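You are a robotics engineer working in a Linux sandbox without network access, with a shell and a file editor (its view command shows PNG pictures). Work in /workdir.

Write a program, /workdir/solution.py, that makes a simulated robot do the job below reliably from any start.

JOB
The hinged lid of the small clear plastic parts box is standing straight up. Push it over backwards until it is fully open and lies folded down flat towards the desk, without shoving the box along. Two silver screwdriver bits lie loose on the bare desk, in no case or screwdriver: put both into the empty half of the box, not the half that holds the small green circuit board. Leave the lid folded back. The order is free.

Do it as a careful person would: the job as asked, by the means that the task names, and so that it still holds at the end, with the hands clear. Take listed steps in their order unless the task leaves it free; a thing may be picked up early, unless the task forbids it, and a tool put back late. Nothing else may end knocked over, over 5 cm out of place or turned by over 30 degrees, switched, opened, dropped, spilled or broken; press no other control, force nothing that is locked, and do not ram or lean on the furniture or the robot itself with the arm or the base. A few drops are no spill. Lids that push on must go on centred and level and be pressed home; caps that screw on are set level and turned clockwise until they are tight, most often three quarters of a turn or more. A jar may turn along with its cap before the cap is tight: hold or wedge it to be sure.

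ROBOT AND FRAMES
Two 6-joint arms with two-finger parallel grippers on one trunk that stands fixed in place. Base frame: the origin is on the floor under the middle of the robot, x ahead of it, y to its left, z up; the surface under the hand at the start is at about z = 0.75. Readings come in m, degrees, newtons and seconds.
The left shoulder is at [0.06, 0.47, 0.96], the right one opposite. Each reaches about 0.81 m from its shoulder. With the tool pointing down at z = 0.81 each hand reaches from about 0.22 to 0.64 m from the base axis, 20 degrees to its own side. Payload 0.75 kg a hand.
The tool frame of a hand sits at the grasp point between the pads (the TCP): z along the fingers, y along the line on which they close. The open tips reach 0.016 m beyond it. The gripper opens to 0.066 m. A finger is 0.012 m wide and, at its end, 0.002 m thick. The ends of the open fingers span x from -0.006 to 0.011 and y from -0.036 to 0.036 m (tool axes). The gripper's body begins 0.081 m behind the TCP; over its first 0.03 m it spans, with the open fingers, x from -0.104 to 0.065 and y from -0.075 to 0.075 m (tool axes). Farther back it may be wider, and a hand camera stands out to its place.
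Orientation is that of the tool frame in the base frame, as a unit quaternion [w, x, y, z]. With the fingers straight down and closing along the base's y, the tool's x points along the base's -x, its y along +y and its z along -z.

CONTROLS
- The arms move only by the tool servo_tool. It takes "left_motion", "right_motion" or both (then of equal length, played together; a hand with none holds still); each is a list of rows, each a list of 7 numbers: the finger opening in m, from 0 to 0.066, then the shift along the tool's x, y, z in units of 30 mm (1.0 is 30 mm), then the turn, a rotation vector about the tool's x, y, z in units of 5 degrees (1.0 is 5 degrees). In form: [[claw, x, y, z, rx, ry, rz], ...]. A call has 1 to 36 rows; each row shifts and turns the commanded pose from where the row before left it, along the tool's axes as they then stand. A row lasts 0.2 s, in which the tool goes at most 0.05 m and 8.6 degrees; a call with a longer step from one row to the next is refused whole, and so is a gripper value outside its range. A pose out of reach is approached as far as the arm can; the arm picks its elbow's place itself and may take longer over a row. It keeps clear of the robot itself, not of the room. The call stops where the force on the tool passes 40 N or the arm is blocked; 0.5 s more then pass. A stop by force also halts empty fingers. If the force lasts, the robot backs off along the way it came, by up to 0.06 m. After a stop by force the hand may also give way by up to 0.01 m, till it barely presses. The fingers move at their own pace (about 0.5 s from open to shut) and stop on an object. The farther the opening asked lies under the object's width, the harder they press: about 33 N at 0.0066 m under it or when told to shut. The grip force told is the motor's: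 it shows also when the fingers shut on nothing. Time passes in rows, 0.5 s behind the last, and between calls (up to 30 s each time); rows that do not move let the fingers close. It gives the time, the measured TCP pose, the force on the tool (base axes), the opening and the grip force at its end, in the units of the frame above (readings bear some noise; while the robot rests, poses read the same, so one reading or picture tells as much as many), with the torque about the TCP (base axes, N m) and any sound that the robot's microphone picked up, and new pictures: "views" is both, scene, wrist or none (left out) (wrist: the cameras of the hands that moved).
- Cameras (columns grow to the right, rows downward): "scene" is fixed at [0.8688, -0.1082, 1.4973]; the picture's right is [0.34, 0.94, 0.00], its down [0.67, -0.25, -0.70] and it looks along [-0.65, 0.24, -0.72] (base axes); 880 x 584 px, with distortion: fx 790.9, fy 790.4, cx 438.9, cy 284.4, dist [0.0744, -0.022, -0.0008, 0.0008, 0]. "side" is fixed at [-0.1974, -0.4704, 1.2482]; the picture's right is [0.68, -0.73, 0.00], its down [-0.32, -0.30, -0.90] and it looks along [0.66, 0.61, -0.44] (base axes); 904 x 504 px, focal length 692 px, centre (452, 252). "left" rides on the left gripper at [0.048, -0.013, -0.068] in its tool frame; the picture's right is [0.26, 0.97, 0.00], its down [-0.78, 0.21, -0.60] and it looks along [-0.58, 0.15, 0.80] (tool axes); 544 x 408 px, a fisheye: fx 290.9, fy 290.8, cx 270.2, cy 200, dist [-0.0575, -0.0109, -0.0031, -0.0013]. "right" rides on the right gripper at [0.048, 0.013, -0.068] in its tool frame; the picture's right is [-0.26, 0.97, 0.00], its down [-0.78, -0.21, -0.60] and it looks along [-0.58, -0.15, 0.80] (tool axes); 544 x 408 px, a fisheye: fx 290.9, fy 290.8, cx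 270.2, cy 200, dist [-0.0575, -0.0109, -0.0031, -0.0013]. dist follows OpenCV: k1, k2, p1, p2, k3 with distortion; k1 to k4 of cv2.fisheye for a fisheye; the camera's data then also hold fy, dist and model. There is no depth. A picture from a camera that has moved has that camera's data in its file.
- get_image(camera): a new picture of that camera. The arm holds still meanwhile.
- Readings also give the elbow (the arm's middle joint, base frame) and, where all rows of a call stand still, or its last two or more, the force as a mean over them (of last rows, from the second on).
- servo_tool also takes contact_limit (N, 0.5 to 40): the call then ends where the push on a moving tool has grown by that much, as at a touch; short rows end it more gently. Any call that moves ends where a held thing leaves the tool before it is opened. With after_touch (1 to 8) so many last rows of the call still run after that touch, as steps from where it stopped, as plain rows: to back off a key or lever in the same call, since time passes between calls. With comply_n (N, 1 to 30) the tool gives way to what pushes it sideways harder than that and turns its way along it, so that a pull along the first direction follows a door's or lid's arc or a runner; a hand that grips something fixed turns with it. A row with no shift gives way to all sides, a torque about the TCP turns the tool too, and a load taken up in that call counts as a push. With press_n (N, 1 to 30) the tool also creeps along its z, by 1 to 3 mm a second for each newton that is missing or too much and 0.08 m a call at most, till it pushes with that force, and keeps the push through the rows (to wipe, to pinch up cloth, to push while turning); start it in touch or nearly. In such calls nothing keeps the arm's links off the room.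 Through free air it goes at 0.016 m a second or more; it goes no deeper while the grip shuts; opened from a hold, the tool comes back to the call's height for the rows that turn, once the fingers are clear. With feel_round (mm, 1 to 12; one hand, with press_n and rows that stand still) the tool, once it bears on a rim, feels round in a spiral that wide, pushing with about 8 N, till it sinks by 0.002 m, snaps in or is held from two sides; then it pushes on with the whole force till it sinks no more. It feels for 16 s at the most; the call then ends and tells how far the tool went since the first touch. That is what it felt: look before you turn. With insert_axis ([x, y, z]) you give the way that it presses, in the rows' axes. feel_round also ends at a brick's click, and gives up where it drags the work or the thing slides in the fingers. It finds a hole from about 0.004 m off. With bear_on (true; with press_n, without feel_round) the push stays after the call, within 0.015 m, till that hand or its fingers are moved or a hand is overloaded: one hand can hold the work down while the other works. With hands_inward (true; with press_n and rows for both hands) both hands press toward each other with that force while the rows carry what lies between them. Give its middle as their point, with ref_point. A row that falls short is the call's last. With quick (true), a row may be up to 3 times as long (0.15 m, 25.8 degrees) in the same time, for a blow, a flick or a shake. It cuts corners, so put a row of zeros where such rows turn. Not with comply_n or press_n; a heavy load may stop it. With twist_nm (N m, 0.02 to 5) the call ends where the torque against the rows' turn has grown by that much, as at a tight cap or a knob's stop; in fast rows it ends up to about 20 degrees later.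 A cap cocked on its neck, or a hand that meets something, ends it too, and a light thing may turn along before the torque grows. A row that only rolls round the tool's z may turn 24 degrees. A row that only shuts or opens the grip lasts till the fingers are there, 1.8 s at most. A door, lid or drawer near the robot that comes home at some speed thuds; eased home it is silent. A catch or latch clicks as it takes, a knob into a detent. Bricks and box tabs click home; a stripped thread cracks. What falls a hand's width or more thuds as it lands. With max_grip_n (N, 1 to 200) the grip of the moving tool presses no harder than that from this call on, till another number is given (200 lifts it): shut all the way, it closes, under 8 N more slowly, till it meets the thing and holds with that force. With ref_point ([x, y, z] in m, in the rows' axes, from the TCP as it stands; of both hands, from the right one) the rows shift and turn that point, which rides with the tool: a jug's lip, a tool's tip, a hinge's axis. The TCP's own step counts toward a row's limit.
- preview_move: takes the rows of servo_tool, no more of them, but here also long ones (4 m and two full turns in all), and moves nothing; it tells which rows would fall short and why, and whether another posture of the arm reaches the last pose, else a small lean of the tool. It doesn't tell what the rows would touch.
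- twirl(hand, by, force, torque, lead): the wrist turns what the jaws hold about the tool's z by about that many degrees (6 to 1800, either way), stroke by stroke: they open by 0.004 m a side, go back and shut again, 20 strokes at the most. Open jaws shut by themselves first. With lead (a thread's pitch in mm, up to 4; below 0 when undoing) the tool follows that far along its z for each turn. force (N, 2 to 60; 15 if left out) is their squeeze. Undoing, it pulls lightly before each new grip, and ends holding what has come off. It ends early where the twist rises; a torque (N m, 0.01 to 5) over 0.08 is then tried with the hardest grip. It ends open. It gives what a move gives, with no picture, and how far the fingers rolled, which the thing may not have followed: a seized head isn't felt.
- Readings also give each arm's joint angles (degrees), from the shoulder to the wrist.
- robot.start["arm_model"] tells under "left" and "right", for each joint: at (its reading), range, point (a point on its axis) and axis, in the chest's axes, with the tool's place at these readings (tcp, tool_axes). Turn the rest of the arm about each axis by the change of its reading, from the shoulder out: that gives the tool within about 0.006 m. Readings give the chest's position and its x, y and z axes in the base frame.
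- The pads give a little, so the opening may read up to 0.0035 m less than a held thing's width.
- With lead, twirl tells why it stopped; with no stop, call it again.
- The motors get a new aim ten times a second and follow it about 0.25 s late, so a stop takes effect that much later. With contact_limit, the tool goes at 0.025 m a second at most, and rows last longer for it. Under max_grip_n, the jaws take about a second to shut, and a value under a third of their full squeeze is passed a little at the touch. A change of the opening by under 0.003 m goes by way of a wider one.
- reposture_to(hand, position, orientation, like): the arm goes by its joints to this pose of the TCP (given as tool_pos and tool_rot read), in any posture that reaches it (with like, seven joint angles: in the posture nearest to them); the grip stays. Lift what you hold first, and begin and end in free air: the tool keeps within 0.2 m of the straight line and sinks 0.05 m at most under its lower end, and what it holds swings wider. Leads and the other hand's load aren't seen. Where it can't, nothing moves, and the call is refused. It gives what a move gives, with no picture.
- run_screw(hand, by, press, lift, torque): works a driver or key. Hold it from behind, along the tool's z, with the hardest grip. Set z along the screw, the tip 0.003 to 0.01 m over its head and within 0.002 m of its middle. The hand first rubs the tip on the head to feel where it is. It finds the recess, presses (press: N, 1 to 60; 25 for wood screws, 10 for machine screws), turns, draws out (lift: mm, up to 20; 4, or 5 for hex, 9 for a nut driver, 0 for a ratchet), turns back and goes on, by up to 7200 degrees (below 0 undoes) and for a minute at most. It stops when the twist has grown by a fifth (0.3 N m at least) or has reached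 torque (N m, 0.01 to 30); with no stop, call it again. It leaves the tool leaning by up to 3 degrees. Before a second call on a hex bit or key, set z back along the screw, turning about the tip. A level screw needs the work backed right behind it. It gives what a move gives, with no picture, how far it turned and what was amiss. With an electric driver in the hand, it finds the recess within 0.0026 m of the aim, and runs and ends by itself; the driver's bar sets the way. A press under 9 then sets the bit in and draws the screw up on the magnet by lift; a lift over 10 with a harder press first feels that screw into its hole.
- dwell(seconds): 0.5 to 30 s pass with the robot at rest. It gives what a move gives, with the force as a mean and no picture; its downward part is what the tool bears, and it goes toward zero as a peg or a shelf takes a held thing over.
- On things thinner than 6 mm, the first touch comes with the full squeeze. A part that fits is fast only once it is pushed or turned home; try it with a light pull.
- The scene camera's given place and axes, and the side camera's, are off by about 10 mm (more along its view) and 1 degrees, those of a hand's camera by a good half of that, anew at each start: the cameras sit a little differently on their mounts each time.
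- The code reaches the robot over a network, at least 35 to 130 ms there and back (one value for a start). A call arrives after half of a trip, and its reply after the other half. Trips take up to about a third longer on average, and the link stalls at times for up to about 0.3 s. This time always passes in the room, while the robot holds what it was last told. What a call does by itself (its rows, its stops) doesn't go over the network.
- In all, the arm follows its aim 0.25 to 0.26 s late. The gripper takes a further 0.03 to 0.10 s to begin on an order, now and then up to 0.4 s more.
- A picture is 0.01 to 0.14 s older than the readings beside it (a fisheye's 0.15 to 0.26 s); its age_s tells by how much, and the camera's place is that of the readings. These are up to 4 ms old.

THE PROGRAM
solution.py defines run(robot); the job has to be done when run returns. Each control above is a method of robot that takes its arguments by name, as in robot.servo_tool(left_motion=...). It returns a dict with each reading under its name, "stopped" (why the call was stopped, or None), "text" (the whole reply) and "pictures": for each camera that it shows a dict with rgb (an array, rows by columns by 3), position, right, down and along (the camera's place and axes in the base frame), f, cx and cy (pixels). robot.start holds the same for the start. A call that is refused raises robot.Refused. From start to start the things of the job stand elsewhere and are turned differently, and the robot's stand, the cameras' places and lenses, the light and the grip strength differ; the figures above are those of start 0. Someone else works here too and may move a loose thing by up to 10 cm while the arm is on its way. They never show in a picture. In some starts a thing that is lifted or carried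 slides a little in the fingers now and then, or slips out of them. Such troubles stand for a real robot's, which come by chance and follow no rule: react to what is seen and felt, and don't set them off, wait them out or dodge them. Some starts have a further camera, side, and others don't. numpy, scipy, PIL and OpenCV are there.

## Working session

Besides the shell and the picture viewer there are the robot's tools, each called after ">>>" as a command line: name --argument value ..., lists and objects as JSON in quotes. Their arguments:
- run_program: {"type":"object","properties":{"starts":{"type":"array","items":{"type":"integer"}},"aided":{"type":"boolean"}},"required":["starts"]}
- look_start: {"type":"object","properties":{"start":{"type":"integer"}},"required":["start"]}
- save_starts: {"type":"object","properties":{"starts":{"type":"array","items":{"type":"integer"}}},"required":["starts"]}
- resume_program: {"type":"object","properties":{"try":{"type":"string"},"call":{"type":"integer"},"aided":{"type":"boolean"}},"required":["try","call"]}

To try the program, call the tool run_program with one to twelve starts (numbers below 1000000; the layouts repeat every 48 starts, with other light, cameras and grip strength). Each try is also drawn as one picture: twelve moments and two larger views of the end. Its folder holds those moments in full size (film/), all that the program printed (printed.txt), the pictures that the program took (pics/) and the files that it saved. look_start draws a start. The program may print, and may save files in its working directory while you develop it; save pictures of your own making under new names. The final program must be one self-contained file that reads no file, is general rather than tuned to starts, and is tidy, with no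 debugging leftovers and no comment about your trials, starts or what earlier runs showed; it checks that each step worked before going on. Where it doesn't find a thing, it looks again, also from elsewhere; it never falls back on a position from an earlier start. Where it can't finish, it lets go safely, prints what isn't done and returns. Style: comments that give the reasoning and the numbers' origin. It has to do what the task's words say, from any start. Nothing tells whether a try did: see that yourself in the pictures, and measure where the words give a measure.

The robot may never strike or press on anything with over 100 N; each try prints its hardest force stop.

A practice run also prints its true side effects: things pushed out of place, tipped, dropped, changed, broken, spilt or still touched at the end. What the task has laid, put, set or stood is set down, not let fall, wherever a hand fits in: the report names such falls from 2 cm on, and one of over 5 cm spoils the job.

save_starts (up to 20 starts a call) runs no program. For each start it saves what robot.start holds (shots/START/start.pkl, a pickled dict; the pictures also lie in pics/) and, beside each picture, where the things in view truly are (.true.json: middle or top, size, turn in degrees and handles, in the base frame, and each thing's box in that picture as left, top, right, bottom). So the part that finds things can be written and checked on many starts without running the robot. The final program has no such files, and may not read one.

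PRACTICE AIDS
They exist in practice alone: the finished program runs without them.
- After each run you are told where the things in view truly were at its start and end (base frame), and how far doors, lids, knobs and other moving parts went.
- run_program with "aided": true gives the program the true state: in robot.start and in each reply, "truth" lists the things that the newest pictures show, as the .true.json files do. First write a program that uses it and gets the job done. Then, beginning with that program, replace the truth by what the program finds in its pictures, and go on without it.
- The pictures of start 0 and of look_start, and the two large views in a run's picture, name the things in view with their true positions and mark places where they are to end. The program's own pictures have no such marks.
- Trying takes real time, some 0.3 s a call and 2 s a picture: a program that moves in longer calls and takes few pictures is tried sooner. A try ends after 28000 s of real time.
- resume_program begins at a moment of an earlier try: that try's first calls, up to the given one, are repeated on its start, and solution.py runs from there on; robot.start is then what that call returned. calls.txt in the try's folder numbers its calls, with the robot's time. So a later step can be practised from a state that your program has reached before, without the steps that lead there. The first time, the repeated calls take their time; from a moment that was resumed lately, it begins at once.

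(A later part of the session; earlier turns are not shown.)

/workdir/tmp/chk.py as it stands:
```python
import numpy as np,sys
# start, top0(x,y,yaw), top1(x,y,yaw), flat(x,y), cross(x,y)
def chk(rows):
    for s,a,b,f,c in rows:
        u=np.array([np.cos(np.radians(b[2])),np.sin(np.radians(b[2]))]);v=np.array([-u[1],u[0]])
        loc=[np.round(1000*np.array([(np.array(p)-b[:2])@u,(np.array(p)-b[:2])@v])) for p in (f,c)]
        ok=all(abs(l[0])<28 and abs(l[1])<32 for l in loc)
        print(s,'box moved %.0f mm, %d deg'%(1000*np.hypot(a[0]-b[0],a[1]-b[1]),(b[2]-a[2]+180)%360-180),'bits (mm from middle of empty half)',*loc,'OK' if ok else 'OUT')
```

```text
truly, at the end (base frame, m): clear parts box lid middle [0.363, -0.118, 0.78], turned to 170.0 degrees (shut 0.0, open 170.0); 1.8 mm flat bit middle [0.295, -0.068, 0.754], turned -155.0 degrees; clear parts box top [0.306, -0.059, 0.752], turned -158.0 degrees; 1.8 mm cross bit middle [0.312, -0.063, 0.754], turned 25.0 degrees; front left second propeller blade middle [0.359, 0.41, 0.821], turned to 0.0 degrees (shut 0.0, open 360.0); front left first propeller blade middle [0.36, 0.419, 0.819], turned to 0.0 degrees (shut 0.0, open 360.0); front left motor middle [0.371, 0.438, 0.814], turned to -0.0 degrees (shut 0.0, open 360.0); front left drone arm middle [0.367, 0.424, 0.8], turned to 0.0 degrees (shut 0.0, open 100.0); soldering station middle [0.335, -0.3, 0.796], turned 90.0 degrees; camera drone middle [0.337, 0.345, 0.789], turned -87.0 degrees; rear left first propeller blade middle [0.252, 0.402, 0.799], turned to 0.0 degrees (shut 0.0, open 360.0); front right first propeller blade middle [0.413, 0.27, 0.821], turned to -0.0 degrees (shut 0.0, open 360.0); front right motor middle [0.388, 0.262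, 0.815], turned to 0.0 degrees (shut 0.0, open 360.0); drone camera middle [0.401, 0.354, 0.791], turned to 0.0 degrees (shut 0.0, open -85.0); soldering station plug middle [0.372, -0.51, 0.835], turned -180.0 degrees; front right drone arm middle [0.382, 0.276, 0.801], turned to 0.0 degrees (shut 0.0, open 100.0)
truly, parts that move: clear parts box lid turns from 0 (shut) to 170 (open) degrees: 94.8 at the start, 61.6 to 170 on the way, 170 at the end; front right second propeller blade turns from 0 (shut) to 360 (open) degrees: -0 at the start, -0 to -0 on the way, -0 at the end; temperature dial turns from -60 (shut) to 60 (open) degrees: -0 at the start, -0 to -0 on the way, -0 at the end; tool roll pocket flap turns from 150 (shut) to 0 (open) degrees: -0 at the start, -0 to -0 on the way, -0 at the end; soldering station power button slides from 0 (shut) to 2 (open) mm: -0 at the start, -0 to -0 on the way, -0 at the end; rear right second propeller blade turns from 0 (shut) to 360 (open) degrees: -0 at the start, -0 to -0 on the way, -0 at the end; rear right first propeller blade turns from 0 (shut) to 360 (open) degrees: 0 at the start, 0 to 0 on the way, 0 at the end; rear right motor turns from 0 (shut) to 360 (open) degrees: 0 at the start, 0 to 0 on the way, 0 at the end
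Done: the lid lies flat and both bits are in the box.

start 839259: the program ran to its end; ended at 193 s after 136 calls; force stops 0; side effects: none; picture: runs/039_start839259/film.png
truly, at the start (base frame, m): clear parts box lid middle [0.392, 0.049, 0.811], turned to 94.8 degrees (shut 0.0, open 170.0); 1.8 mm flat bit middle [0.349, -0.127, 0.752], turned -60.0 degrees; clear parts box top [0.399, -0.002, 0.752], turned -28.0 degrees; 1.8 mm cross bit middle [0.556, 0.304, 0.752], turned 174.0 degrees; clear parts box middle [0.373, 0.012, 0.761], turned -28.0 degrees; spare motor board middle [0.346, 0.028, 0.755], turned 62.0 degrees; front right second propeller blade middle [0.446, 0.282, 0.821], turned to -0.0 degrees (shut 0.0, open 360.0); rear right second propeller blade middle [0.313, 0.264, 0.8], turned to -0.0 degrees (shut 0.0, open 360.0); screw of the rear right second propeller blade middle [0.316, 0.29, 0.801], turned -90.0 degrees; rear right first propeller blade middle [0.339, 0.298, 0.8], turned to 0.0 degrees (shut 0.0, open 360.0); front right motor middle [0.438, 0.312, 0.815], turned to 0.0 degrees (shut 0.0, open 360.0); front right first propeller blade middle [0.463, 0.32, 0.821], turned to -0.0 degrees (shut 0.0, open 360.0); rear right motor middle [0.312, 0.297, 0.794], turned to 0.0 degrees (shut 0.0, open 360.0); front right drone arm middle [0.432, 0.326, 0.801], turned to 0.0 degrees (shut 0.0, open 100.0); rear right drone arm middle [0.323, 0.319, 0.785], turned to 0.0 degrees (shut 0.0, open 100.0); pry tool middle [0.411, 0.212, 0.771], turned -90.0 degrees
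truly, at the end (base frame, m): clear parts box lid middle [0.407, 0.081, 0.78], turned to 170.0 degrees (shut 0.0, open 170.0); 1.8 mm flat bit middle [0.384, 0.005, 0.754], turned -28.0 degrees; clear parts box top [0.397, 0.0, 0.752], turned -28.0 degrees; 1.8 mm cross bit middle [0.413, -0.001, 0.754], turned 154.0 degrees; rear right first propeller blade middle [0.339, 0.298, 0.8], turned to 0.0 degrees (shut 0.0, open 360.0); soldering station plug middle [0.422, -0.46, 0.835], turned 180.0 degrees; front left second propeller blade middle [0.409, 0.459, 0.821], turned to 0.0 degrees (shut 0.0, open 360.0); rear right motor middle [0.312, 0.297, 0.794], turned to 0.0 degrees (shut 0.0, open 360.0); front right motor middle [0.438, 0.312, 0.815], turned to 0.0 degrees (shut 0.0, open 360.0); rear right drone arm middle [0.323, 0.319, 0.785], turned to 0.0 degrees (shut 0.0, open 100.0); camera drone middle [0.387, 0.394, 0.789], turned -87.0 degrees; rear left first propeller blade middle [0.303, 0.452, 0.799], turned to 0.0 degrees (shut 0.0, open 360.0); chipped propeller blade middle [0.283, 0.448, 0.8], turned to -0.0 degrees (shut 0.0, open 360.0); front left first propeller blade middle [0.41, 0.469, 0.819], turned to 0.0 degrees (shut 0.0, open 360.0); rear right second propeller blade middle [0.313, 0.264, 0.8], turned to -0.0 degrees (shut 0.0, open 360.0); front right drone arm middle [0.432, 0.326, 0.801], turned to 0.0 degrees (shut 0.0, open 100.0)
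truly, parts that move: clear parts box lid turns from 0 (shut) to 170 (open) degrees: 94.8 at the start, 94.8 to 170 on the way, 170 at the end; front right second propeller blade turns from 0 (shut) to 360 (open) degrees: -0 at the start, -0 to -0 on the way, -0 at the end; rear right second propeller blade turns from 0 (shut) to 360 (open) degrees: -0 at the start, -0 to -0 on the way, -0 at the end; rear right first propeller blade turns from 0 (shut) to 360 (open) degrees: 0 at the start, 0 to 0 on the way, 0 at the end; front right motor turns from 0 (shut) to 360 (open) degrees: 0 at the start, 0 to 0 on the way, 0 at the end; front right first propeller blade turns from 0 (shut) to 360 (open) degrees: -0 at the start, -0 to -0 on the way, -0 at the end; rear right motor turns from 0 (shut) to 360 (open) degrees: 0 at the start, 0 to 0 on the way, 0 at the end; front right drone arm turns from 0 (shut) to 100 (open) degrees: 0 at the start, 0 to 0 on the way, 0 at the end
Done: the lid lies flat and both bits are in the box.

start 373020: the program ran to its end; ended at 227 s after 156 calls; force stops 0; side effects: none; picture: runs/039_start373020/film.png
truly, at the start (base frame, m): clear parts box lid middle [0.426, 0.015, 0.811], turned to 94.8 degrees (shut 0.0, open 170.0); 1.8 mm flat bit middle [0.349, -0.127, 0.752], turned -60.0 degrees; clear parts box top [0.401, -0.029, 0.752], turned -65.0 degrees; 1.8 mm cross bit middle [0.556, 0.304, 0.752], turned 174.0 degrees; rear right second propeller blade middle [0.313, 0.264, 0.8], turned to -0.0 degrees (shut 0.0, open 360.0); rear right first propeller blade middle [0.339, 0.298, 0.8], turned to 0.0 degrees (shut 0.0, open 360.0); rear right motor middle [0.312, 0.297, 0.794], turned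 to 0.0 degrees (shut 0.0, open 360.0); front right second propeller blade middle [0.446, 0.282, 0.821], turned to -0.0 degrees (shut 0.0, open 360.0); tool roll pocket flap middle [0.377, 0.141, 0.758], turned to -0.0 degrees (shut 150.0, open 0.0); pry tool middle [0.411, 0.212, 0.771], turned -90.0 degrees; front right motor middle [0.438, 0.312, 0.815], turned to 0.0 degrees (shut 0.0, open 360.0); battery door middle [0.341, 0.257, 0.76], turned to -0.0 degrees (shut 75.0, open 0.0); rear right drone arm middle [0.323, 0.319, 0.785], turned to 0.0 degrees (shut 0.0, open 100.0); front right first propeller blade middle [0.463, 0.32, 0.821], turned to -0.0 degrees (shut 0.0, open 360.0); drone top cover middle [0.411, 0.263, 0.766], turned 97.0 degrees; front right drone arm middle [0.432, 0.326, 0.801], turned to 0.0 degrees (shut 0.0, open 100.0)
truly, at the end (base frame, m): clear parts box lid middle [0.457, 0.03, 0.78], turned to 170.0 degrees (shut 0.0, open 170.0); 1.8 mm flat bit middle [0.387, -0.025, 0.754], turned -64.0 degrees; clear parts box top [0.401, -0.029, 0.752], turned -65.0 degrees; 1.8 mm cross bit middle [0.41, -0.038, 0.754], turned 116.0 degrees; rear right first propeller blade middle [0.339, 0.298, 0.8], turned to 0.0 degrees (shut 0.0, open 360.0); soldering station plug middle [0.422, -0.46, 0.835], turned 180.0 degrees; rear right motor middle [0.312, 0.297, 0.794], turned to 0.0 degrees (shut 0.0, open 360.0); front right motor middle [0.438, 0.312, 0.815], turned to 0.0 degrees (shut 0.0, open 360.0); rear right drone arm middle [0.323, 0.319, 0.785], turned to 0.0 degrees (shut 0.0, open 100.0); front left second propeller blade middle [0.409, 0.459, 0.821], turned to 0.0 degrees (shut 0.0, open 360.0); camera drone middle [0.387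, 0.394, 0.789], turned -87.0 degrees; rear right second propeller blade middle [0.313, 0.264, 0.8], turned to -0.0 degrees (shut 0.0, open 360.0); rear left first propeller blade middle [0.303, 0.452, 0.799], turned to 0.0 degrees (shut 0.0, open 360.0); front right drone arm middle [0.432, 0.326, 0.801], turned to 0.0 degrees (shut 0.0, open 100.0); front right first propeller blade middle [0.463, 0.32, 0.821], turned to -0.0 degrees (shut 0.0, open 360.0); front right second propeller blade middle [0.446, 0.282, 0.821], turned to -0.0 degrees (shut 0.0, open 360.0)
truly, parts that move: clear parts box lid turns from 0 (shut) to 170 (open) degrees: 94.8 at the start, 94.8 to 170 on the way, 170 at the end; rear right second propeller blade turns from 0 (shut) to 360 (open) degrees: -0 at the start, -0 to -0 on the way, -0 at the end; rear right first propeller blade turns from 0 (shut) to 360 (open) degrees: 0 at the start, 0 to 0 on the way, 0 at the end; rear right motor turns from 0 (shut) to 360 (open) degrees: 0 at the start, 0 to 0 on the way, 0 at the end; front right second propeller blade turns from 0 (shut) to 360 (open) degrees: -0 at the start, -0 to -0 on the way, -0 at the end; tool roll pocket flap turns from 150 (shut) to 0 (open) degrees: -0 at the start, -0 to -0 on the way, -0 at the end; front right motor turns from 0 (shut) to 360 (open) degrees: 0 at the start, 0 to 0 on the way, 0 at the end; battery door turns from 75 (shut) to 0 (open) degrees: -0 at the start, -0 to -0 on the way, -0 at the end
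Done: the lid lies flat and both bits are in the box.

start 185621: the program ran to its end; ended at 204 s after 138 calls; force stops 0; side effects: none; picture: runs/039_start185621/film.png
truly, at the start (base frame, m): clear parts box lid middle [0.419, -0.082, 0.811], turned to 94.8 degrees (shut 0.0, open 170.0); 1.8 mm flat bit middle [0.349, -0.177, 0.752], turned -60.0 degrees; clear parts box top [0.388, -0.042, 0.752], turned -178.0 degrees; 1.8 mm cross bit middle [0.556, 0.254, 0.752], turned 174.0 degrees; tool roll pocket flap middle [0.377, 0.091, 0.758], turned to -0.0 degrees (shut 150.0, open 0.0); rear right second propeller blade middle [0.313, 0.214, 0.8], turned to -0.0 degrees (shut 0.0, open 360.0); pry tool middle [0.411, 0.162, 0.771], turned -90.0 degrees; front right second propeller blade middle [0.446, 0.232, 0.821], turned to -0.0 degrees (shut 0.0, open 360.0); rear right first propeller blade middle [0.339, 0.248, 0.8], turned to 0.0 degrees (shut 0.0, open 360.0); soldering station middle [0.385, -0.3, 0.796], turned 90.0 degrees; rear right motor middle [0.312, 0.247, 0.794], turned to 0.0 degrees (shut 0.0, open 360.0); small bit case middle [0.458, 0.12, 0.757], turned -61.0 degrees; battery door middle [0.341, 0.207, 0.76], turned to -0.0 degrees (shut 75.0, open 0.0); drone top cover middle [0.411, 0.213, 0.766], turned 97.0 degrees; front right motor middle [0.438, 0.262, 0.815], turned to 0.0 degrees (shut 0.0, open 360.0); 3.2 mm hex bit middle [0.493, 0.104, 0.765], turned -61.0 degrees
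truly, at the end (base frame, m): clear parts box lid middle [0.427, -0.113, 0.78], turned to 170.0 degrees (shut 0.0, open 170.0); 1.8 mm flat bit middle [0.381, -0.056, 0.754], turned 10.0 degrees; clear parts box top [0.39, -0.04, 0.752], turned -175.0 degrees; 1.8 mm cross bit middle [0.397, -0.034, 0.754], turned -176.0 degrees; front left second propeller blade middle [0.409, 0.409, 0.821], turned to 0.0 degrees (shut 0.0, open 360.0); front left first propeller blade middle [0.41, 0.419, 0.819], turned to 0.0 degrees (shut 0.0, open 360.0); rear left first propeller blade middle [0.303, 0.402, 0.799], turned to 0.0 degrees (shut 0.0, open 360.0); chipped propeller blade middle [0.283, 0.398, 0.8], turned to -0.0 degrees (shut 0.0, open 360.0); camera drone middle [0.387, 0.344, 0.789], turned -87.0 degrees; front left motor middle [0.421, 0.438, 0.814], turned to -0.0 degrees (shut 0.0, open 360.0); soldering station middle [0.385, -0.3, 0.796], turned 90.0 degrees; rear left motor middle [0.292, 0.427, 0.793], turned to 0.0 degrees (shut 0.0, open 360.0); rear left drone arm middle [0.307, 0.409, 0.784], turned to 0.0 degrees (shut 0.0, open 100.0); front left drone arm middle [0.417, 0.424, 0.8], turned to 0.0 degrees (shut 0.0, open 100.0); rear right first propeller blade middle [0.339, 0.248, 0.8], turned to 0.0 degrees (shut 0.0, open 360.0); 6 mm nut driver bit middle [0.3, 0.357, 0.767], turned -89.0 degrees
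truly, parts that move: clear parts box lid turns from 0 (shut) to 170 (open) degrees: 94.8 at the start, 94.8 to 170 on the way, 170 at the end; tool roll pocket flap turns from 150 (shut) to 0 (open) degrees: -0 at the start, -0 to -0 on the way, -0 at the end; rear right second propeller blade turns from 0 (shut) to 360 (open) degrees: -0 at the start, -0 to -0 on the way, -0 at the end; front right second propeller blade turns from 0 (shut) to 360 (open) degrees: -0 at the start, -0 to -0 on the way, -0 at the end; rear right first propeller blade turns from 0 (shut) to 360 (open) degrees: 0 at the start, 0 to 0 on the way, 0 at the end; rear right motor turns from 0 (shut) to 360 (open) degrees: 0 at the start, 0 to 0 on the way, 0 at the end; battery door turns from 75 (shut) to 0 (open) degrees: -0 at the start, -0 to -0 on the way, -0 at the end; front right motor turns from 0 (shut) to 360 (open) degrees: 0 at the start, 0 to 0 on the way, 0 at the end
Done: the lid lies flat and both bits are in the box.
```

```bash
cd /workdir/tmp && python -c "
from chk import chk
chk([
(627494,(.431,-.157,-7),(.431,-.157,-8),(.44,-.171),(.427,-.151)),
(199866,(.438,.012,-20),(.434,.012,-19),(.445,-.003),(.433,.016)),
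(583513,(.415,-.058,-89),(.415,-.058,-89),(.406,-.055),(.419,-.076)),
(654940,(.32,-.095,7),(.318,-.093,7),(.309,-.099),(.333,-.111)),
(577409,(.374,.031,104),(.376,.028,104),(.378,.019),(.373,.037)),
(852163,(.358,-.059,-10),(.359,-.059,-11),(.352,-.061),(.368,-.075)),
(592670,(.43,-.066,22),(.43,-.066,22),(.432,-.075),(.444,-.069)),
(386596,(.27,-.084,139),(.27,-.081,139),(.25,-.084),(.265,-.099)),
(852866,(.304,-.06,-158),(.306,-.059,-158),(.295,-.068),(.312,-.063)),
(839259,(.399,-.002,-28),(.397,0,-28),(.384,.005),(.413,-.001)),
(373020,(.401,-.029,-65),(.401,-.029,-65),(.387,-.025),(.41,-.038)),
(185621,(.388,-.042,-178),(.39,-.04,-175),(.381,-.056),(.397,-.034)),
])
"; cd /workdir; for d in runs/039_*; do echo "== $d"; cat $d/printed.txt; done
```

```text
627494 box moved 0 mm, -1 deg bits (mm from middle of empty half) [ 11. -13.] [-5.  5.] OK
199866 box moved 4 mm, 1 deg bits (mm from middle of empty half) [ 15. -11.] [-2.  3.] OK
583513 box moved 0 mm, 0 deg bits (mm from middle of empty half) [-3. -9.] [18.  4.] OK
654940 box moved 3 mm, 0 deg bits (mm from middle of empty half) [-10.  -5.] [ 13. -20.] OK
577409 box moved 4 mm, 0 deg bits (mm from middle of empty half) [-9.  0.] [9. 1.] OK
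852163 box moved 1 mm, -1 deg bits (mm from middle of empty half) [-6. -3.] [ 12. -14.] OK
592670 box moved 0 mm, 0 deg bits (mm from middle of empty half) [-2. -9.] [12. -8.] OK
386596 box moved 3 mm, 0 deg bits (mm from middle of empty half) [13. 15.] [-8. 17.] OK
852866 box moved 2 mm, 0 deg bits (mm from middle of empty half) [14.  4.] [-4.  6.] OK
839259 box moved 3 mm, 0 deg bits (mm from middle of empty half) [-14.  -2.] [15.  7.] OK
373020 box moved 0 mm, 0 deg bits (mm from middle of empty half) [-10. -11.] [12.  4.] OK
185621 box moved 3 mm, 3 deg bits (mm from middle of empty half) [10. 15.] [-7. -5.] OK
== runs/039_start185621
Done: the lid lies flat and both bits are in the box.
== runs/039_start199866
Done: the lid lies flat and both bits are in the box.
== runs/039_start373020
Done: the lid lies flat and both bits are in the box.
== runs/039_start386596
Done: the lid lies flat and both bits are in the box.
== runs/039_start577409
Done: the lid lies flat and both bits are in the box.
== runs/039_start583513
Done: the lid lies flat and both bits are in the box.
== runs/039_start592670
Done: the lid lies flat and both bits are in the box.
== runs/039_start627494
Done: the lid lies flat and both bits are in the box.
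== runs/039_start654940
Done: the lid lies flat and both bits are in the box.
== runs/039_start839259
Done: the lid lies flat and both bits are in the box.
== runs/039_start852163
Done: the lid lies flat and both bits are in the box.
== runs/039_start852866
Done: the lid lies flat and both bits are in the box.
```

View /workdir/runs/039_start592670/film.png

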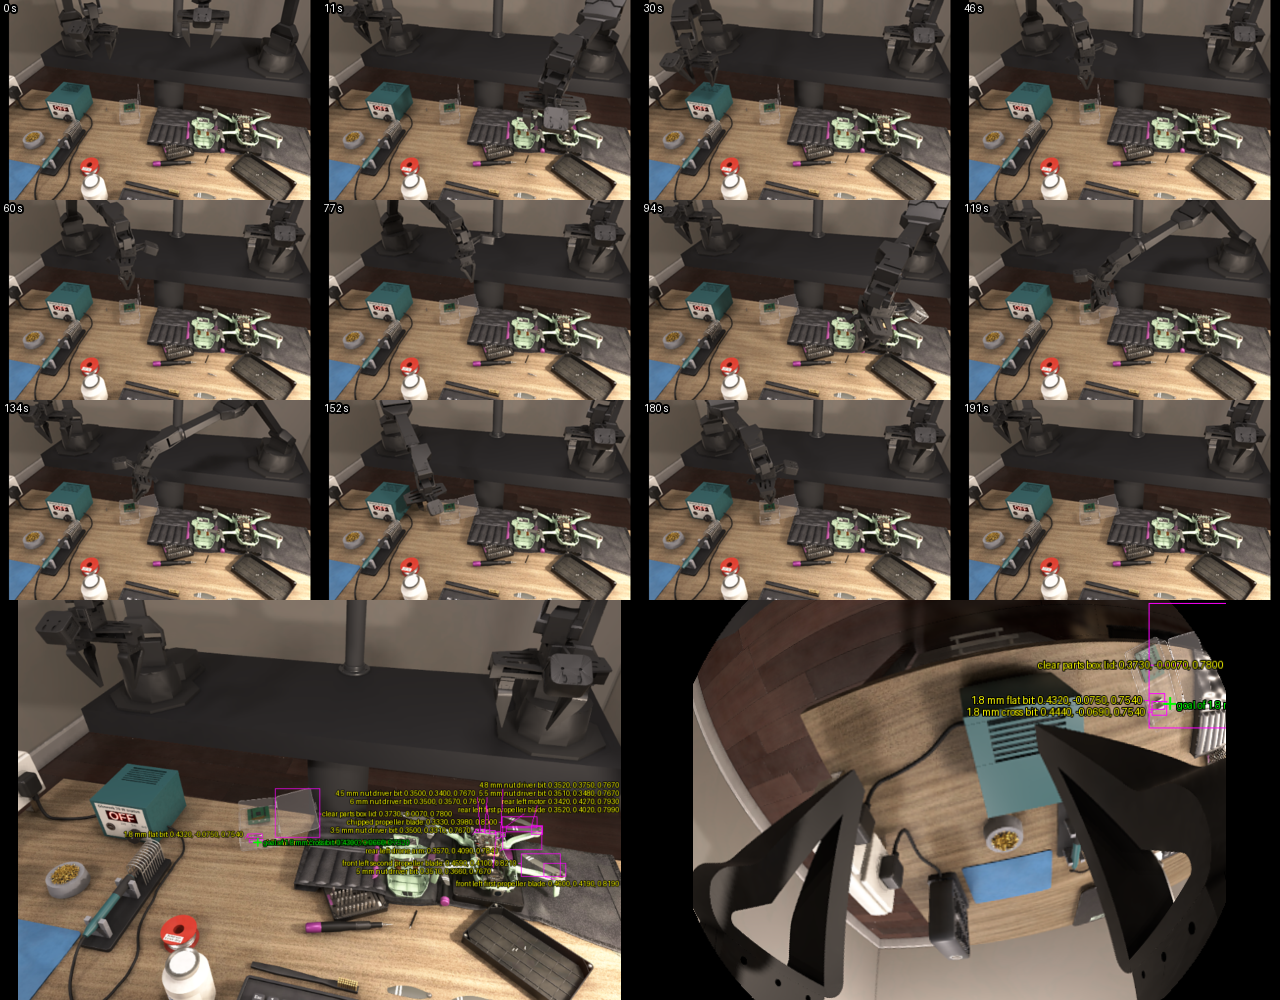

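>>> run_program --starts '[498920,131965,658543,731891,124416,959604,754770,671958,687960,110303,808254,169511]'

```text
start 498920: the program ran to its end; ended at 268 s after 196 calls; force stops 0; side effects: none; picture: runs/040_start498920/film.png
truly, at the start (base frame, m): clear parts box lid middle [0.414, -0.13, 0.811], turned to 94.8 degrees (shut 0.0, open 170.0); 1.8 mm flat bit middle [0.399, -0.227, 0.752], turned -60.0 degrees; clear parts box top [0.413, -0.079, 0.752], turned 145.0 degrees; 1.8 mm cross bit middle [0.606, 0.204, 0.752], turned 174.0 degrees; soldering station middle [0.435, -0.35, 0.796], turned 90.0 degrees; rear right second propeller blade middle [0.363, 0.164, 0.8], turned to -0.0 degrees (shut 0.0, open 360.0); temperature dial middle [0.503, -0.33, 0.775], turned to -0.0 degrees (shut -60.0, open 60.0); soldering station power button middle [0.494, -0.381, 0.783], slid to -0.0 (shut 0.0, open 0.002); rear right first propeller blade middle [0.389, 0.198, 0.8], turned to 0.0 degrees (shut 0.0, open 360.0); rear right motor middle [0.362, 0.197, 0.794], turned to 0.0 degrees (shut 0.0, open 360.0); tool roll pocket flap middle [0.427, 0.041, 0.758], turned to -0.0 degrees (shut 150.0, open 0.0); pry tool middle [0.461, 0.112, 0.771], turned -90.0 degrees; battery door middle [0.391, 0.157, 0.76], turned to -0.0 degrees (shut 75.0, open 0.0); front right second propeller blade middle [0.496, 0.182, 0.821], turned to -0.0 degrees (shut 0.0, open 360.0); rear right drone arm middle [0.373, 0.219, 0.785], turned to 0.0 degrees (shut 0.0, open 100.0); front right motor middle [0.488, 0.212, 0.815], turned to 0.0 degrees (shut 0.0, open 360.0)
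truly, at the end (base frame, m): clear parts box lid middle [0.393, -0.157, 0.78], turned to 170.0 degrees (shut 0.0, open 170.0); 1.8 mm flat bit middle [0.393, -0.074, 0.754], turned 146.0 degrees; clear parts box top [0.413, -0.077, 0.752], turned 145.0 degrees; 1.8 mm cross bit middle [0.422, -0.085, 0.754], turned 144.0 degrees; chipped propeller blade middle [0.333, 0.348, 0.8], turned to -0.0 degrees (shut 0.0, open 360.0); rear left first propeller blade middle [0.353, 0.352, 0.799], turned to 0.0 degrees (shut 0.0, open 360.0); rear left motor middle [0.342, 0.377, 0.793], turned to 0.0 degrees (shut 0.0, open 360.0); rear left drone arm middle [0.357, 0.359, 0.784], turned to 0.0 degrees (shut 0.0, open 100.0); front left second propeller blade middle [0.459, 0.359, 0.821], turned to 0.0 degrees (shut 0.0, open 360.0); front left first propeller blade middle [0.46, 0.369, 0.819], turned to 0.0 degrees (shut 0.0, open 360.0); soldering station middle [0.435, -0.35, 0.796], turned 90.0 degrees; 4.8 mm nut driver bit middle [0.352, 0.325, 0.767], turned -89.0 degrees; 5 mm nut driver bit middle [0.351, 0.316, 0.767], turned -89.0 degrees; 6 mm nut driver bit middle [0.35, 0.307, 0.767], turned -89.0 degrees; 5.5 mm nut driver bit middle [0.351, 0.298, 0.767], turned -89.0 degrees; front left motor middle [0.471, 0.388, 0.814], turned to -0.0 degrees (shut 0.0, open 360.0)
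truly, parts that move: clear parts box lid turns from 0 (shut) to 170 (open) degrees: 94.8 at the start, 94.8 to 170 on the way, 170 at the end; rear right second propeller blade turns from 0 (shut) to 360 (open) degrees: -0 at the start, -0 to -0 on the way, -0 at the end; temperature dial turns from -60 (shut) to 60 (open) degrees: -0 at the start, -0 to -0 on the way, -0 at the end; soldering station power button slides from 0 (shut) to 2 (open) mm: -0 at the start, -0 to -0 on the way, -0 at the end; rear right first propeller blade turns from 0 (shut) to 360 (open) degrees: 0 at the start, 0 to 0 on the way, 0 at the end; rear right motor turns from 0 (shut) to 360 (open) degrees: 0 at the start, 0 to 0 on the way, 0 at the end; tool roll pocket flap turns from 150 (shut) to 0 (open) degrees: -0 at the start, -0 to -0 on the way, -0 at the end; battery door turns from 75 (shut) to 0 (open) degrees: -0 at the start, -0 to -0 on the way, -0 at the end
Done: the lid lies flat and both bits are in the box.

start 131965: the program ran to its end; ended at 261 s after 180 calls; force stops 0; side effects: none; picture: runs/040_start131965/film.png
truly, at the start (base frame, m): clear parts box lid middle [0.369, 0.002, 0.811], turned to 95.1 degrees (shut 0.0, open 170.0); 1.8 mm flat bit middle [0.349, -0.177, 0.752], turned -60.0 degrees; clear parts box top [0.382, -0.047, 0.752], turned -21.0 degrees; 1.8 mm cross bit middle [0.556, 0.254, 0.752], turned 174.0 degrees; rear right second propeller blade middle [0.313, 0.214, 0.8], turned to -0.0 degrees (shut 0.0, open 360.0); rear right first propeller blade middle [0.339, 0.248, 0.8], turned to 0.0 degrees (shut 0.0, open 360.0); rear right motor middle [0.312, 0.247, 0.794], turned to 0.0 degrees (shut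 0.0, open 360.0); front right second propeller blade middle [0.446, 0.232, 0.821], turned to -0.0 degrees (shut 0.0, open 360.0); pry tool middle [0.411, 0.162, 0.771], turned -90.0 degrees; battery door middle [0.341, 0.207, 0.76], turned to -0.0 degrees (shut 75.0, open 0.0); tool roll pocket flap middle [0.377, 0.091, 0.758], turned to -0.0 degrees (shut 150.0, open 0.0); front right motor middle [0.438, 0.262, 0.815], turned to 0.0 degrees (shut 0.0, open 360.0); rear right drone arm middle [0.323, 0.269, 0.785], turned to 0.0 degrees (shut 0.0, open 100.0); drone top cover middle [0.411, 0.213, 0.766], turned 97.0 degrees; front right first propeller blade middle [0.463, 0.27, 0.821], turned to -0.0 degrees (shut 0.0, open 360.0); front right drone arm middle [0.432, 0.276, 0.801], turned to 0.0 degrees (shut 0.0, open 100.0)
truly, at the end (base frame, m): clear parts box lid middle [0.378, 0.035, 0.78], turned to 170.0 degrees (shut 0.0, open 170.0); 1.8 mm flat bit middle [0.375, -0.053, 0.754], turned 161.0 degrees; clear parts box top [0.379, -0.046, 0.752], turned -21.0 degrees; 1.8 mm cross bit middle [0.398, -0.047, 0.754], turned 165.0 degrees; front left second propeller blade middle [0.409, 0.409, 0.821], turned to 0.0 degrees (shut 0.0, open 360.0); front left first propeller blade middle [0.41, 0.419, 0.819], turned to 0.0 degrees (shut 0.0, open 360.0); rear left first propeller blade middle [0.303, 0.402, 0.799], turned to 0.0 degrees (shut 0.0, open 360.0); chipped propeller blade middle [0.283, 0.398, 0.8], turned to -0.0 degrees (shut 0.0, open 360.0); soldering station middle [0.385, -0.3, 0.796], turned 90.0 degrees; camera drone middle [0.387, 0.344, 0.789], turned -87.0 degrees; front left motor middle [0.421, 0.438, 0.814], turned to -0.0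 degrees (shut 0.0, open 360.0); rear left motor middle [0.292, 0.427, 0.793], turned to 0.0 degrees (shut 0.0, open 360.0); rear left drone arm middle [0.307, 0.409, 0.784], turned to 0.0 degrees (shut 0.0, open 100.0); front left drone arm middle [0.417, 0.424, 0.8], turned to 0.0 degrees (shut 0.0, open 100.0); rear right first propeller blade middle [0.339, 0.248, 0.8], turned to 0.0 degrees (shut 0.0, open 360.0); 6 mm nut driver bit middle [0.3, 0.357, 0.767], turned -89.0 degrees
truly, parts that move: clear parts box lid turns from 0 (shut) to 170 (open) degrees: 95.1 at the start, 95.1 to 170 on the way, 170 at the end; rear right second propeller blade turns from 0 (shut) to 360 (open) degrees: -0 at the start, -0 to -0 on the way, -0 at the end; rear right first propeller blade turns from 0 (shut) to 360 (open) degrees: 0 at the start, 0 to 0 on the way, 0 at the end; rear right motor turns from 0 (shut) to 360 (open) degrees: 0 at the start, 0 to 0 on the way, 0 at the end; front right second propeller blade turns from 0 (shut) to 360 (open) degrees: -0 at the start, -0 to -0 on the way, -0 at the end; battery door turns from 75 (shut) to 0 (open) degrees: -0 at the start, -0 to -0 on the way, -0 at the end; tool roll pocket flap turns from 150 (shut) to 0 (open) degrees: -0 at the start, -0 to -0 on the way, -0 at the end; front right motor turns from 0 (shut) to 360 (open) degrees: 0 at the start, 0 to 0 on the way, 0 at the end
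Setback: the box is not in sight.
Done: the lid lies flat and both bits are in the box.

start 658543: the program ran to its end; ended at 245 s after 175 calls; force stops 0; side effects: none; picture: runs/040_start658543/film.png
truly, at the start (base frame, m): clear parts box lid middle [0.344, -0.038, 0.811], turned to 95.1 degrees (shut 0.0, open 170.0); 1.8 mm flat bit middle [0.349, -0.127, 0.752], turned -60.0 degrees; clear parts box top [0.327, 0.01, 0.752], turned 164.0 degrees; 1.8 mm cross bit middle [0.556, 0.304, 0.752], turned 174.0 degrees; soldering station middle [0.385, -0.25, 0.796], turned 90.0 degrees; temperature dial middle [0.453, -0.23, 0.775], turned to -0.0 degrees (shut -60.0, open 60.0); tool roll pocket flap middle [0.377, 0.141, 0.758], turned to -0.0 degrees (shut 150.0, open 0.0); rear right second propeller blade middle [0.313, 0.264, 0.8], turned to -0.0 degrees (shut 0.0, open 360.0); clear parts box middle [0.356, 0.001, 0.761], turned 164.0 degrees; soldering station power button middle [0.445, -0.281, 0.783], slid to -0.0 (shut 0.0, open 0.002); spare motor board middle [0.385, -0.009, 0.755], turned -105.0 degrees; pry tool middle [0.411, 0.212, 0.771], turned -90.0 degrees; front right second propeller blade middle [0.446, 0.282, 0.821], turned to -0.0 degrees (shut 0.0, open 360.0); rear right first propeller blade middle [0.339, 0.298, 0.8], turned to 0.0 degrees (shut 0.0, open 360.0); rear right motor middle [0.312, 0.297, 0.794], turned to 0.0 degrees (shut 0.0, open 360.0); small bit case middle [0.458, 0.17, 0.757], turned -61.0 degrees
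truly, at the end (base frame, m): clear parts box lid middle [0.336, -0.073, 0.78], turned to 170.0 degrees (shut 0.0, open 170.0); 1.8 mm flat bit middle [0.316, -0.003, 0.754], turned -13.0 degrees; clear parts box top [0.329, 0.008, 0.752], turned 164.0 degrees; 1.8 mm cross bit middle [0.338, 0.011, 0.754], turned 168.0 degrees; rear right first propeller blade middle [0.339, 0.298, 0.8], turned to 0.0 degrees (shut 0.0, open 360.0); soldering station plug middle [0.422, -0.46, 0.835], turned 180.0 degrees; rear right motor middle [0.312, 0.297, 0.794], turned to 0.0 degrees (shut 0.0, open 360.0); rear right drone arm middle [0.323, 0.319, 0.785], turned to 0.0 degrees (shut 0.0, open 100.0); front right motor middle [0.438, 0.312, 0.815], turned to 0.0 degrees (shut 0.0, open 360.0); front left second propeller blade middle [0.409, 0.459, 0.821], turned to 0.0 degrees (shut 0.0, open 360.0); camera drone middle [0.387, 0.394, 0.789], turned -87.0 degrees; rear right second propeller blade middle [0.313, 0.264, 0.8], turned to -0.0 degrees (shut 0.0, open 360.0); rear left first propeller blade middle [0.303, 0.452, 0.799], turned to 0.0 degrees (shut 0.0, open 360.0); chipped propeller blade middle [0.283, 0.448, 0.8], turned to -0.0 degrees (shut 0.0, open 360.0); front right drone arm middle [0.432, 0.326, 0.801], turned to 0.0 degrees (shut 0.0, open 100.0); front right first propeller blade middle [0.463, 0.32, 0.821], turned to -0.0 degrees (shut 0.0, open 360.0)
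truly, parts that move: clear parts box lid turns from 0 (shut) to 170 (open) degrees: 95.1 at the start, 95.1 to 170 on the way, 170 at the end; temperature dial turns from -60 (shut) to 60 (open) degrees: -0 at the start, -0 to -0 on the way, -0 at the end; tool roll pocket flap turns from 150 (shut) to 0 (open) degrees: -0 at the start, -0 to -0 on the way, -0 at the end; rear right second propeller blade turns from 0 (shut) to 360 (open) degrees: -0 at the start, -0 to -0 on the way, -0 at the end; soldering station power button slides from 0 (shut) to 2 (open) mm: -0 at the start, -0 to -0 on the way, -0 at the end; front right second propeller blade turns from 0 (shut) to 360 (open) degrees: -0 at the start, -0 to -0 on the way, -0 at the end; rear right first propeller blade turns from 0 (shut) to 360 (open) degrees: 0 at the start, 0 to 0 on the way, 0 at the end; rear right motor turns from 0 (shut) to 360 (open) degrees: 0 at the start, 0 to 0 on the way, 0 at the end
Done: the lid lies flat and both bits are in the box.

start 731891: the program ran to its end; ended at 219 s after 152 calls; force stops 0; side effects: none; picture: runs/040_start731891/film.png
truly, at the start (base frame, m): clear parts box lid middle [0.485, -0.049, 0.811], turned to 94.8 degrees (shut 0.0, open 170.0); 1.8 mm flat bit middle [0.399, -0.177, 0.752], turned -60.0 degrees; clear parts box top [0.44, -0.072, 0.752], turned -100.0 degrees; 1.8 mm cross bit middle [0.606, 0.254, 0.752], turned 174.0 degrees; rear right second propeller blade middle [0.363, 0.214, 0.8], turned to -0.0 degrees (shut 0.0, open 360.0); rear right motor middle [0.362, 0.247, 0.794], turned to 0.0 degrees (shut 0.0, open 360.0); rear right first propeller blade middle [0.389, 0.248, 0.8], turned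 to 0.0 degrees (shut 0.0, open 360.0); soldering station middle [0.435, -0.3, 0.796], turned 90.0 degrees; tool roll pocket flap middle [0.427, 0.091, 0.758], turned to -0.0 degrees (shut 150.0, open 0.0); rear right drone arm middle [0.373, 0.269, 0.785], turned to 0.0 degrees (shut 0.0, open 100.0); battery door middle [0.391, 0.207, 0.76], turned to -0.0 degrees (shut 75.0, open 0.0); clear parts box middle [0.445, -0.043, 0.761], turned -100.0 degrees; pry tool middle [0.461, 0.162, 0.771], turned -90.0 degrees; front right second propeller blade middle [0.496, 0.232, 0.821], turned to -0.0 degrees (shut 0.0, open 360.0); spare motor board middle [0.451, -0.012, 0.755], turned -9.0 degrees; front right motor middle [0.488, 0.262, 0.815], turned to 0.0 degrees (shut 0.0, open 360.0)
truly, at the end (base frame, m): clear parts box lid middle [0.519, -0.054, 0.78], turned to 170.0 degrees (shut 0.0, open 170.0); 1.8 mm flat bit middle [0.433, -0.063, 0.754], turned -97.0 degrees; clear parts box top [0.439, -0.071, 0.752], turned -100.0 degrees; 1.8 mm cross bit middle [0.458, -0.084, 0.754], turned 92.0 degrees; chipped propeller blade middle [0.333, 0.398, 0.8], turned to -0.0 degrees (shut 0.0, open 360.0); rear left first propeller blade middle [0.353, 0.402, 0.799], turned to 0.0 degrees (shut 0.0, open 360.0); rear left motor middle [0.342, 0.427, 0.793], turned to 0.0 degrees (shut 0.0, open 360.0); rear left drone arm middle [0.357, 0.409, 0.784], turned to 0.0 degrees (shut 0.0, open 100.0); front left second propeller blade middle [0.459, 0.409, 0.821], turned to 0.0 degrees (shut 0.0, open 360.0); 6 mm nut driver bit middle [0.35, 0.357, 0.767], turned -89.0 degrees; 5.5 mm nut driver bit middle [0.351, 0.348, 0.767], turned -89.0 degrees; 5 mm nut driver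 bit middle [0.351, 0.366, 0.767], turned -89.0 degrees; 4.8 mm nut driver bit middle [0.352, 0.375, 0.767], turned -89.0 degrees; 4.5 mm nut driver bit middle [0.35, 0.34, 0.767], turned -89.0 degrees; front left first propeller blade middle [0.46, 0.419, 0.819], turned to 0.0 degrees (shut 0.0, open 360.0); 3.5 mm nut driver bit middle [0.35, 0.331, 0.767], turned -89.0 degrees
truly, parts that move: clear parts box lid turns from 0 (shut) to 170 (open) degrees: 94.8 at the start, 94.8 to 170 on the way, 170 at the end; rear right second propeller blade turns from 0 (shut) to 360 (open) degrees: -0 at the start, -0 to -0 on the way, -0 at the end; rear right motor turns from 0 (shut) to 360 (open) degrees: 0 at the start, 0 to 0 on the way, 0 at the end; rear right first propeller blade turns from 0 (shut) to 360 (open) degrees: 0 at the start, 0 to 0 on the way, 0 at the end; tool roll pocket flap turns from 150 (shut) to 0 (open) degrees: -0 at the start, -0 to -0 on the way, -0 at the end; rear right drone arm turns from 0 (shut) to 100 (open) degrees: 0 at the start, 0 to 0 on the way, 0 at the end; battery door turns from 75 (shut) to 0 (open) degrees: -0 at the start, -0 to -0 on the way, -0 at the end; front right second propeller blade turns from 0 (shut) to 360 (open) degrees: -0 at the start, -0 to -0 on the way, -0 at the end
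Done: the lid lies flat and both bits are in the box.

start 124416: the program ran to its end; ended at 288 s after 190 calls; force stops 0; side effects: none; picture: runs/040_start124416/film.png
truly, at the start (base frame, m): clear parts box lid middle [0.344, -0.057, 0.811], turned to 95.8 degrees (shut 0.0, open 170.0); 1.8 mm flat bit middle [0.349, -0.177, 0.752], turned -60.0 degrees; clear parts box top [0.313, -0.012, 0.754], turned -179.0 degrees; 1.8 mm cross bit middle [0.556, 0.254, 0.752], turned 174.0 degrees; rear right second propeller blade middle [0.312, 0.213, 0.799], turned to -0.0 degrees (shut 0.0, open 360.0); rear right first propeller blade middle [0.339, 0.248, 0.799], turned to 0.0 degrees (shut 0.0, open 360.0); rear right motor middle [0.312, 0.247, 0.793], turned to -0.0 degrees (shut 0.0, open 360.0); soldering station middle [0.385, -0.3, 0.796], turned 90.0 degrees; front right second propeller blade middle [0.446, 0.232, 0.821], turned to -0.0 degrees (shut 0.0, open 360.0); pry tool middle [0.411, 0.162, 0.77], turned -90.0 degrees; front right motor middle [0.438, 0.262, 0.815], turned to -0.0 degrees (shut 0.0, open 360.0); rear right drone arm middle [0.323, 0.268, 0.785], turned to -0.0 degrees (shut 0.0, open 100.0); battery door middle [0.341, 0.207, 0.76], turned to -0.0 degrees (shut 75.0, open 0.0); tool roll pocket flap middle [0.377, 0.091, 0.758], turned to -0.0 degrees (shut 150.0, open 0.0); front right first propeller blade middle [0.462, 0.27, 0.821], turned to -0.0 degrees (shut 0.0, open 360.0); drone top cover middle [0.411, 0.213, 0.766], turned 97.0 degrees
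truly, at the end (base frame, m): clear parts box lid middle [0.345, -0.087, 0.78], turned to 168.7 degrees (shut 0.0, open 170.0); 1.8 mm flat bit middle [0.301, -0.013, 0.754], turned -179.0 degrees; clear parts box top [0.314, -0.012, 0.752], turned -179.0 degrees; 1.8 mm cross bit middle [0.331, -0.017, 0.754], turned -177.0 degrees; front left second propeller blade middle [0.409, 0.41, 0.821], turned to 0.0 degrees (shut 0.0, open 360.0); rear left first propeller blade middle [0.302, 0.402, 0.799], turned to -0.0 degrees (shut 0.0, open 360.0); front left first propeller blade middle [0.409, 0.42, 0.819], turned to -0.0 degrees (shut 0.0, open 360.0); chipped propeller blade middle [0.282, 0.399, 0.8], turned to -0.0 degrees (shut 0.0, open 360.0); rear left motor middle [0.292, 0.427, 0.793], turned to -0.0 degrees (shut 0.0, open 360.0); camera drone middle [0.386, 0.345, 0.789], turned -86.0 degrees; soldering station middle [0.385, -0.3, 0.796], turned 90.0 degrees; front left motor middle [0.421, 0.439, 0.814], turned to -0.0 degrees (shut 0.0, open 360.0); rear left drone arm middle [0.306, 0.409, 0.784], turned to 0.0 degrees (shut 0.0, open 100.0); front left drone arm middle [0.417, 0.425, 0.8], turned to 0.0 degrees (shut 0.0, open 100.0); 6 mm nut driver bit middle [0.3, 0.357, 0.767], turned -89.0 degrees; 5 mm nut driver bit middle [0.301, 0.366, 0.767], turned -89.0 degrees
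truly, parts that move: clear parts box lid turns from 0 (shut) to 170 (open) degrees: 95.8 at the start, 95.8 to 168.7 on the way, 168.7 at the end; rear right second propeller blade turns from 0 (shut) to 360 (open) degrees: -0 at the start, -0 to -0 on the way, -0 at the end; rear right first propeller blade turns from 0 (shut) to 360 (open) degrees: 0 at the start, 0 to 0 on the way, 0 at the end; rear right motor turns from 0 (shut) to 360 (open) degrees: -0 at the start, -0 to -0 on the way, -0 at the end; front right second propeller blade turns from 0 (shut) to 360 (open) degrees: -0 at the start, -0 to -0 on the way, -0 at the end; front right motor turns from 0 (shut) to 360 (open) degrees: -0 at the start, -0 to -0 on the way, -0 at the end; rear right drone arm turns from 0 (shut) to 100 (open) degrees: -0 at the start, -0 to -0 on the way, -0 at the end; battery door turns from 75 (shut) to 0 (open) degrees: -0 at the start, -0 to -0 on the way, -0 at the end
Setback: the fingers missed the bit.
Done: the lid lies flat and both bits are in the box.

start 959604: the program ran to its end; ended at 283 s after 197 calls; force stops 0; side effects: none; picture: runs/040_start959604/film.png
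truly, at the start (base frame, m): clear parts box lid middle [0.428, -0.144, 0.811], turned to 94.8 degrees (shut 0.0, open 170.0); 1.8 mm flat bit middle [0.399, -0.227, 0.752], turned -60.0 degrees; clear parts box top [0.424, -0.093, 0.752], turned 149.0 degrees; 1.8 mm cross bit middle [0.606, 0.204, 0.752], turned 174.0 degrees; rear right second propeller blade middle [0.363, 0.164, 0.8], turned to -0.0 degrees (shut 0.0, open 360.0); tool roll pocket flap middle [0.427, 0.041, 0.758], turned to -0.0 degrees (shut 150.0, open 0.0); rear right first propeller blade middle [0.389, 0.198, 0.8], turned to 0.0 degrees (shut 0.0, open 360.0); rear right motor middle [0.362, 0.197, 0.794], turned to 0.0 degrees (shut 0.0, open 360.0); pry tool middle [0.461, 0.112, 0.771], turned -90.0 degrees; battery door middle [0.391, 0.157, 0.76], turned to -0.0 degrees (shut 75.0, open 0.0); front right second propeller blade middle [0.496, 0.182, 0.821], turned to -0.0 degrees (shut 0.0, open 360.0); rear right drone arm middle [0.373, 0.219, 0.785], turned to 0.0 degrees (shut 0.0, open 100.0); drone top cover middle [0.46, 0.163, 0.766], turned 97.0 degrees; small bit case middle [0.508, 0.07, 0.757], turned -61.0 degrees; front right motor middle [0.488, 0.212, 0.815], turned to 0.0 degrees (shut 0.0, open 360.0); clear parts box middle [0.449, -0.108, 0.761], turned 149.0 degrees
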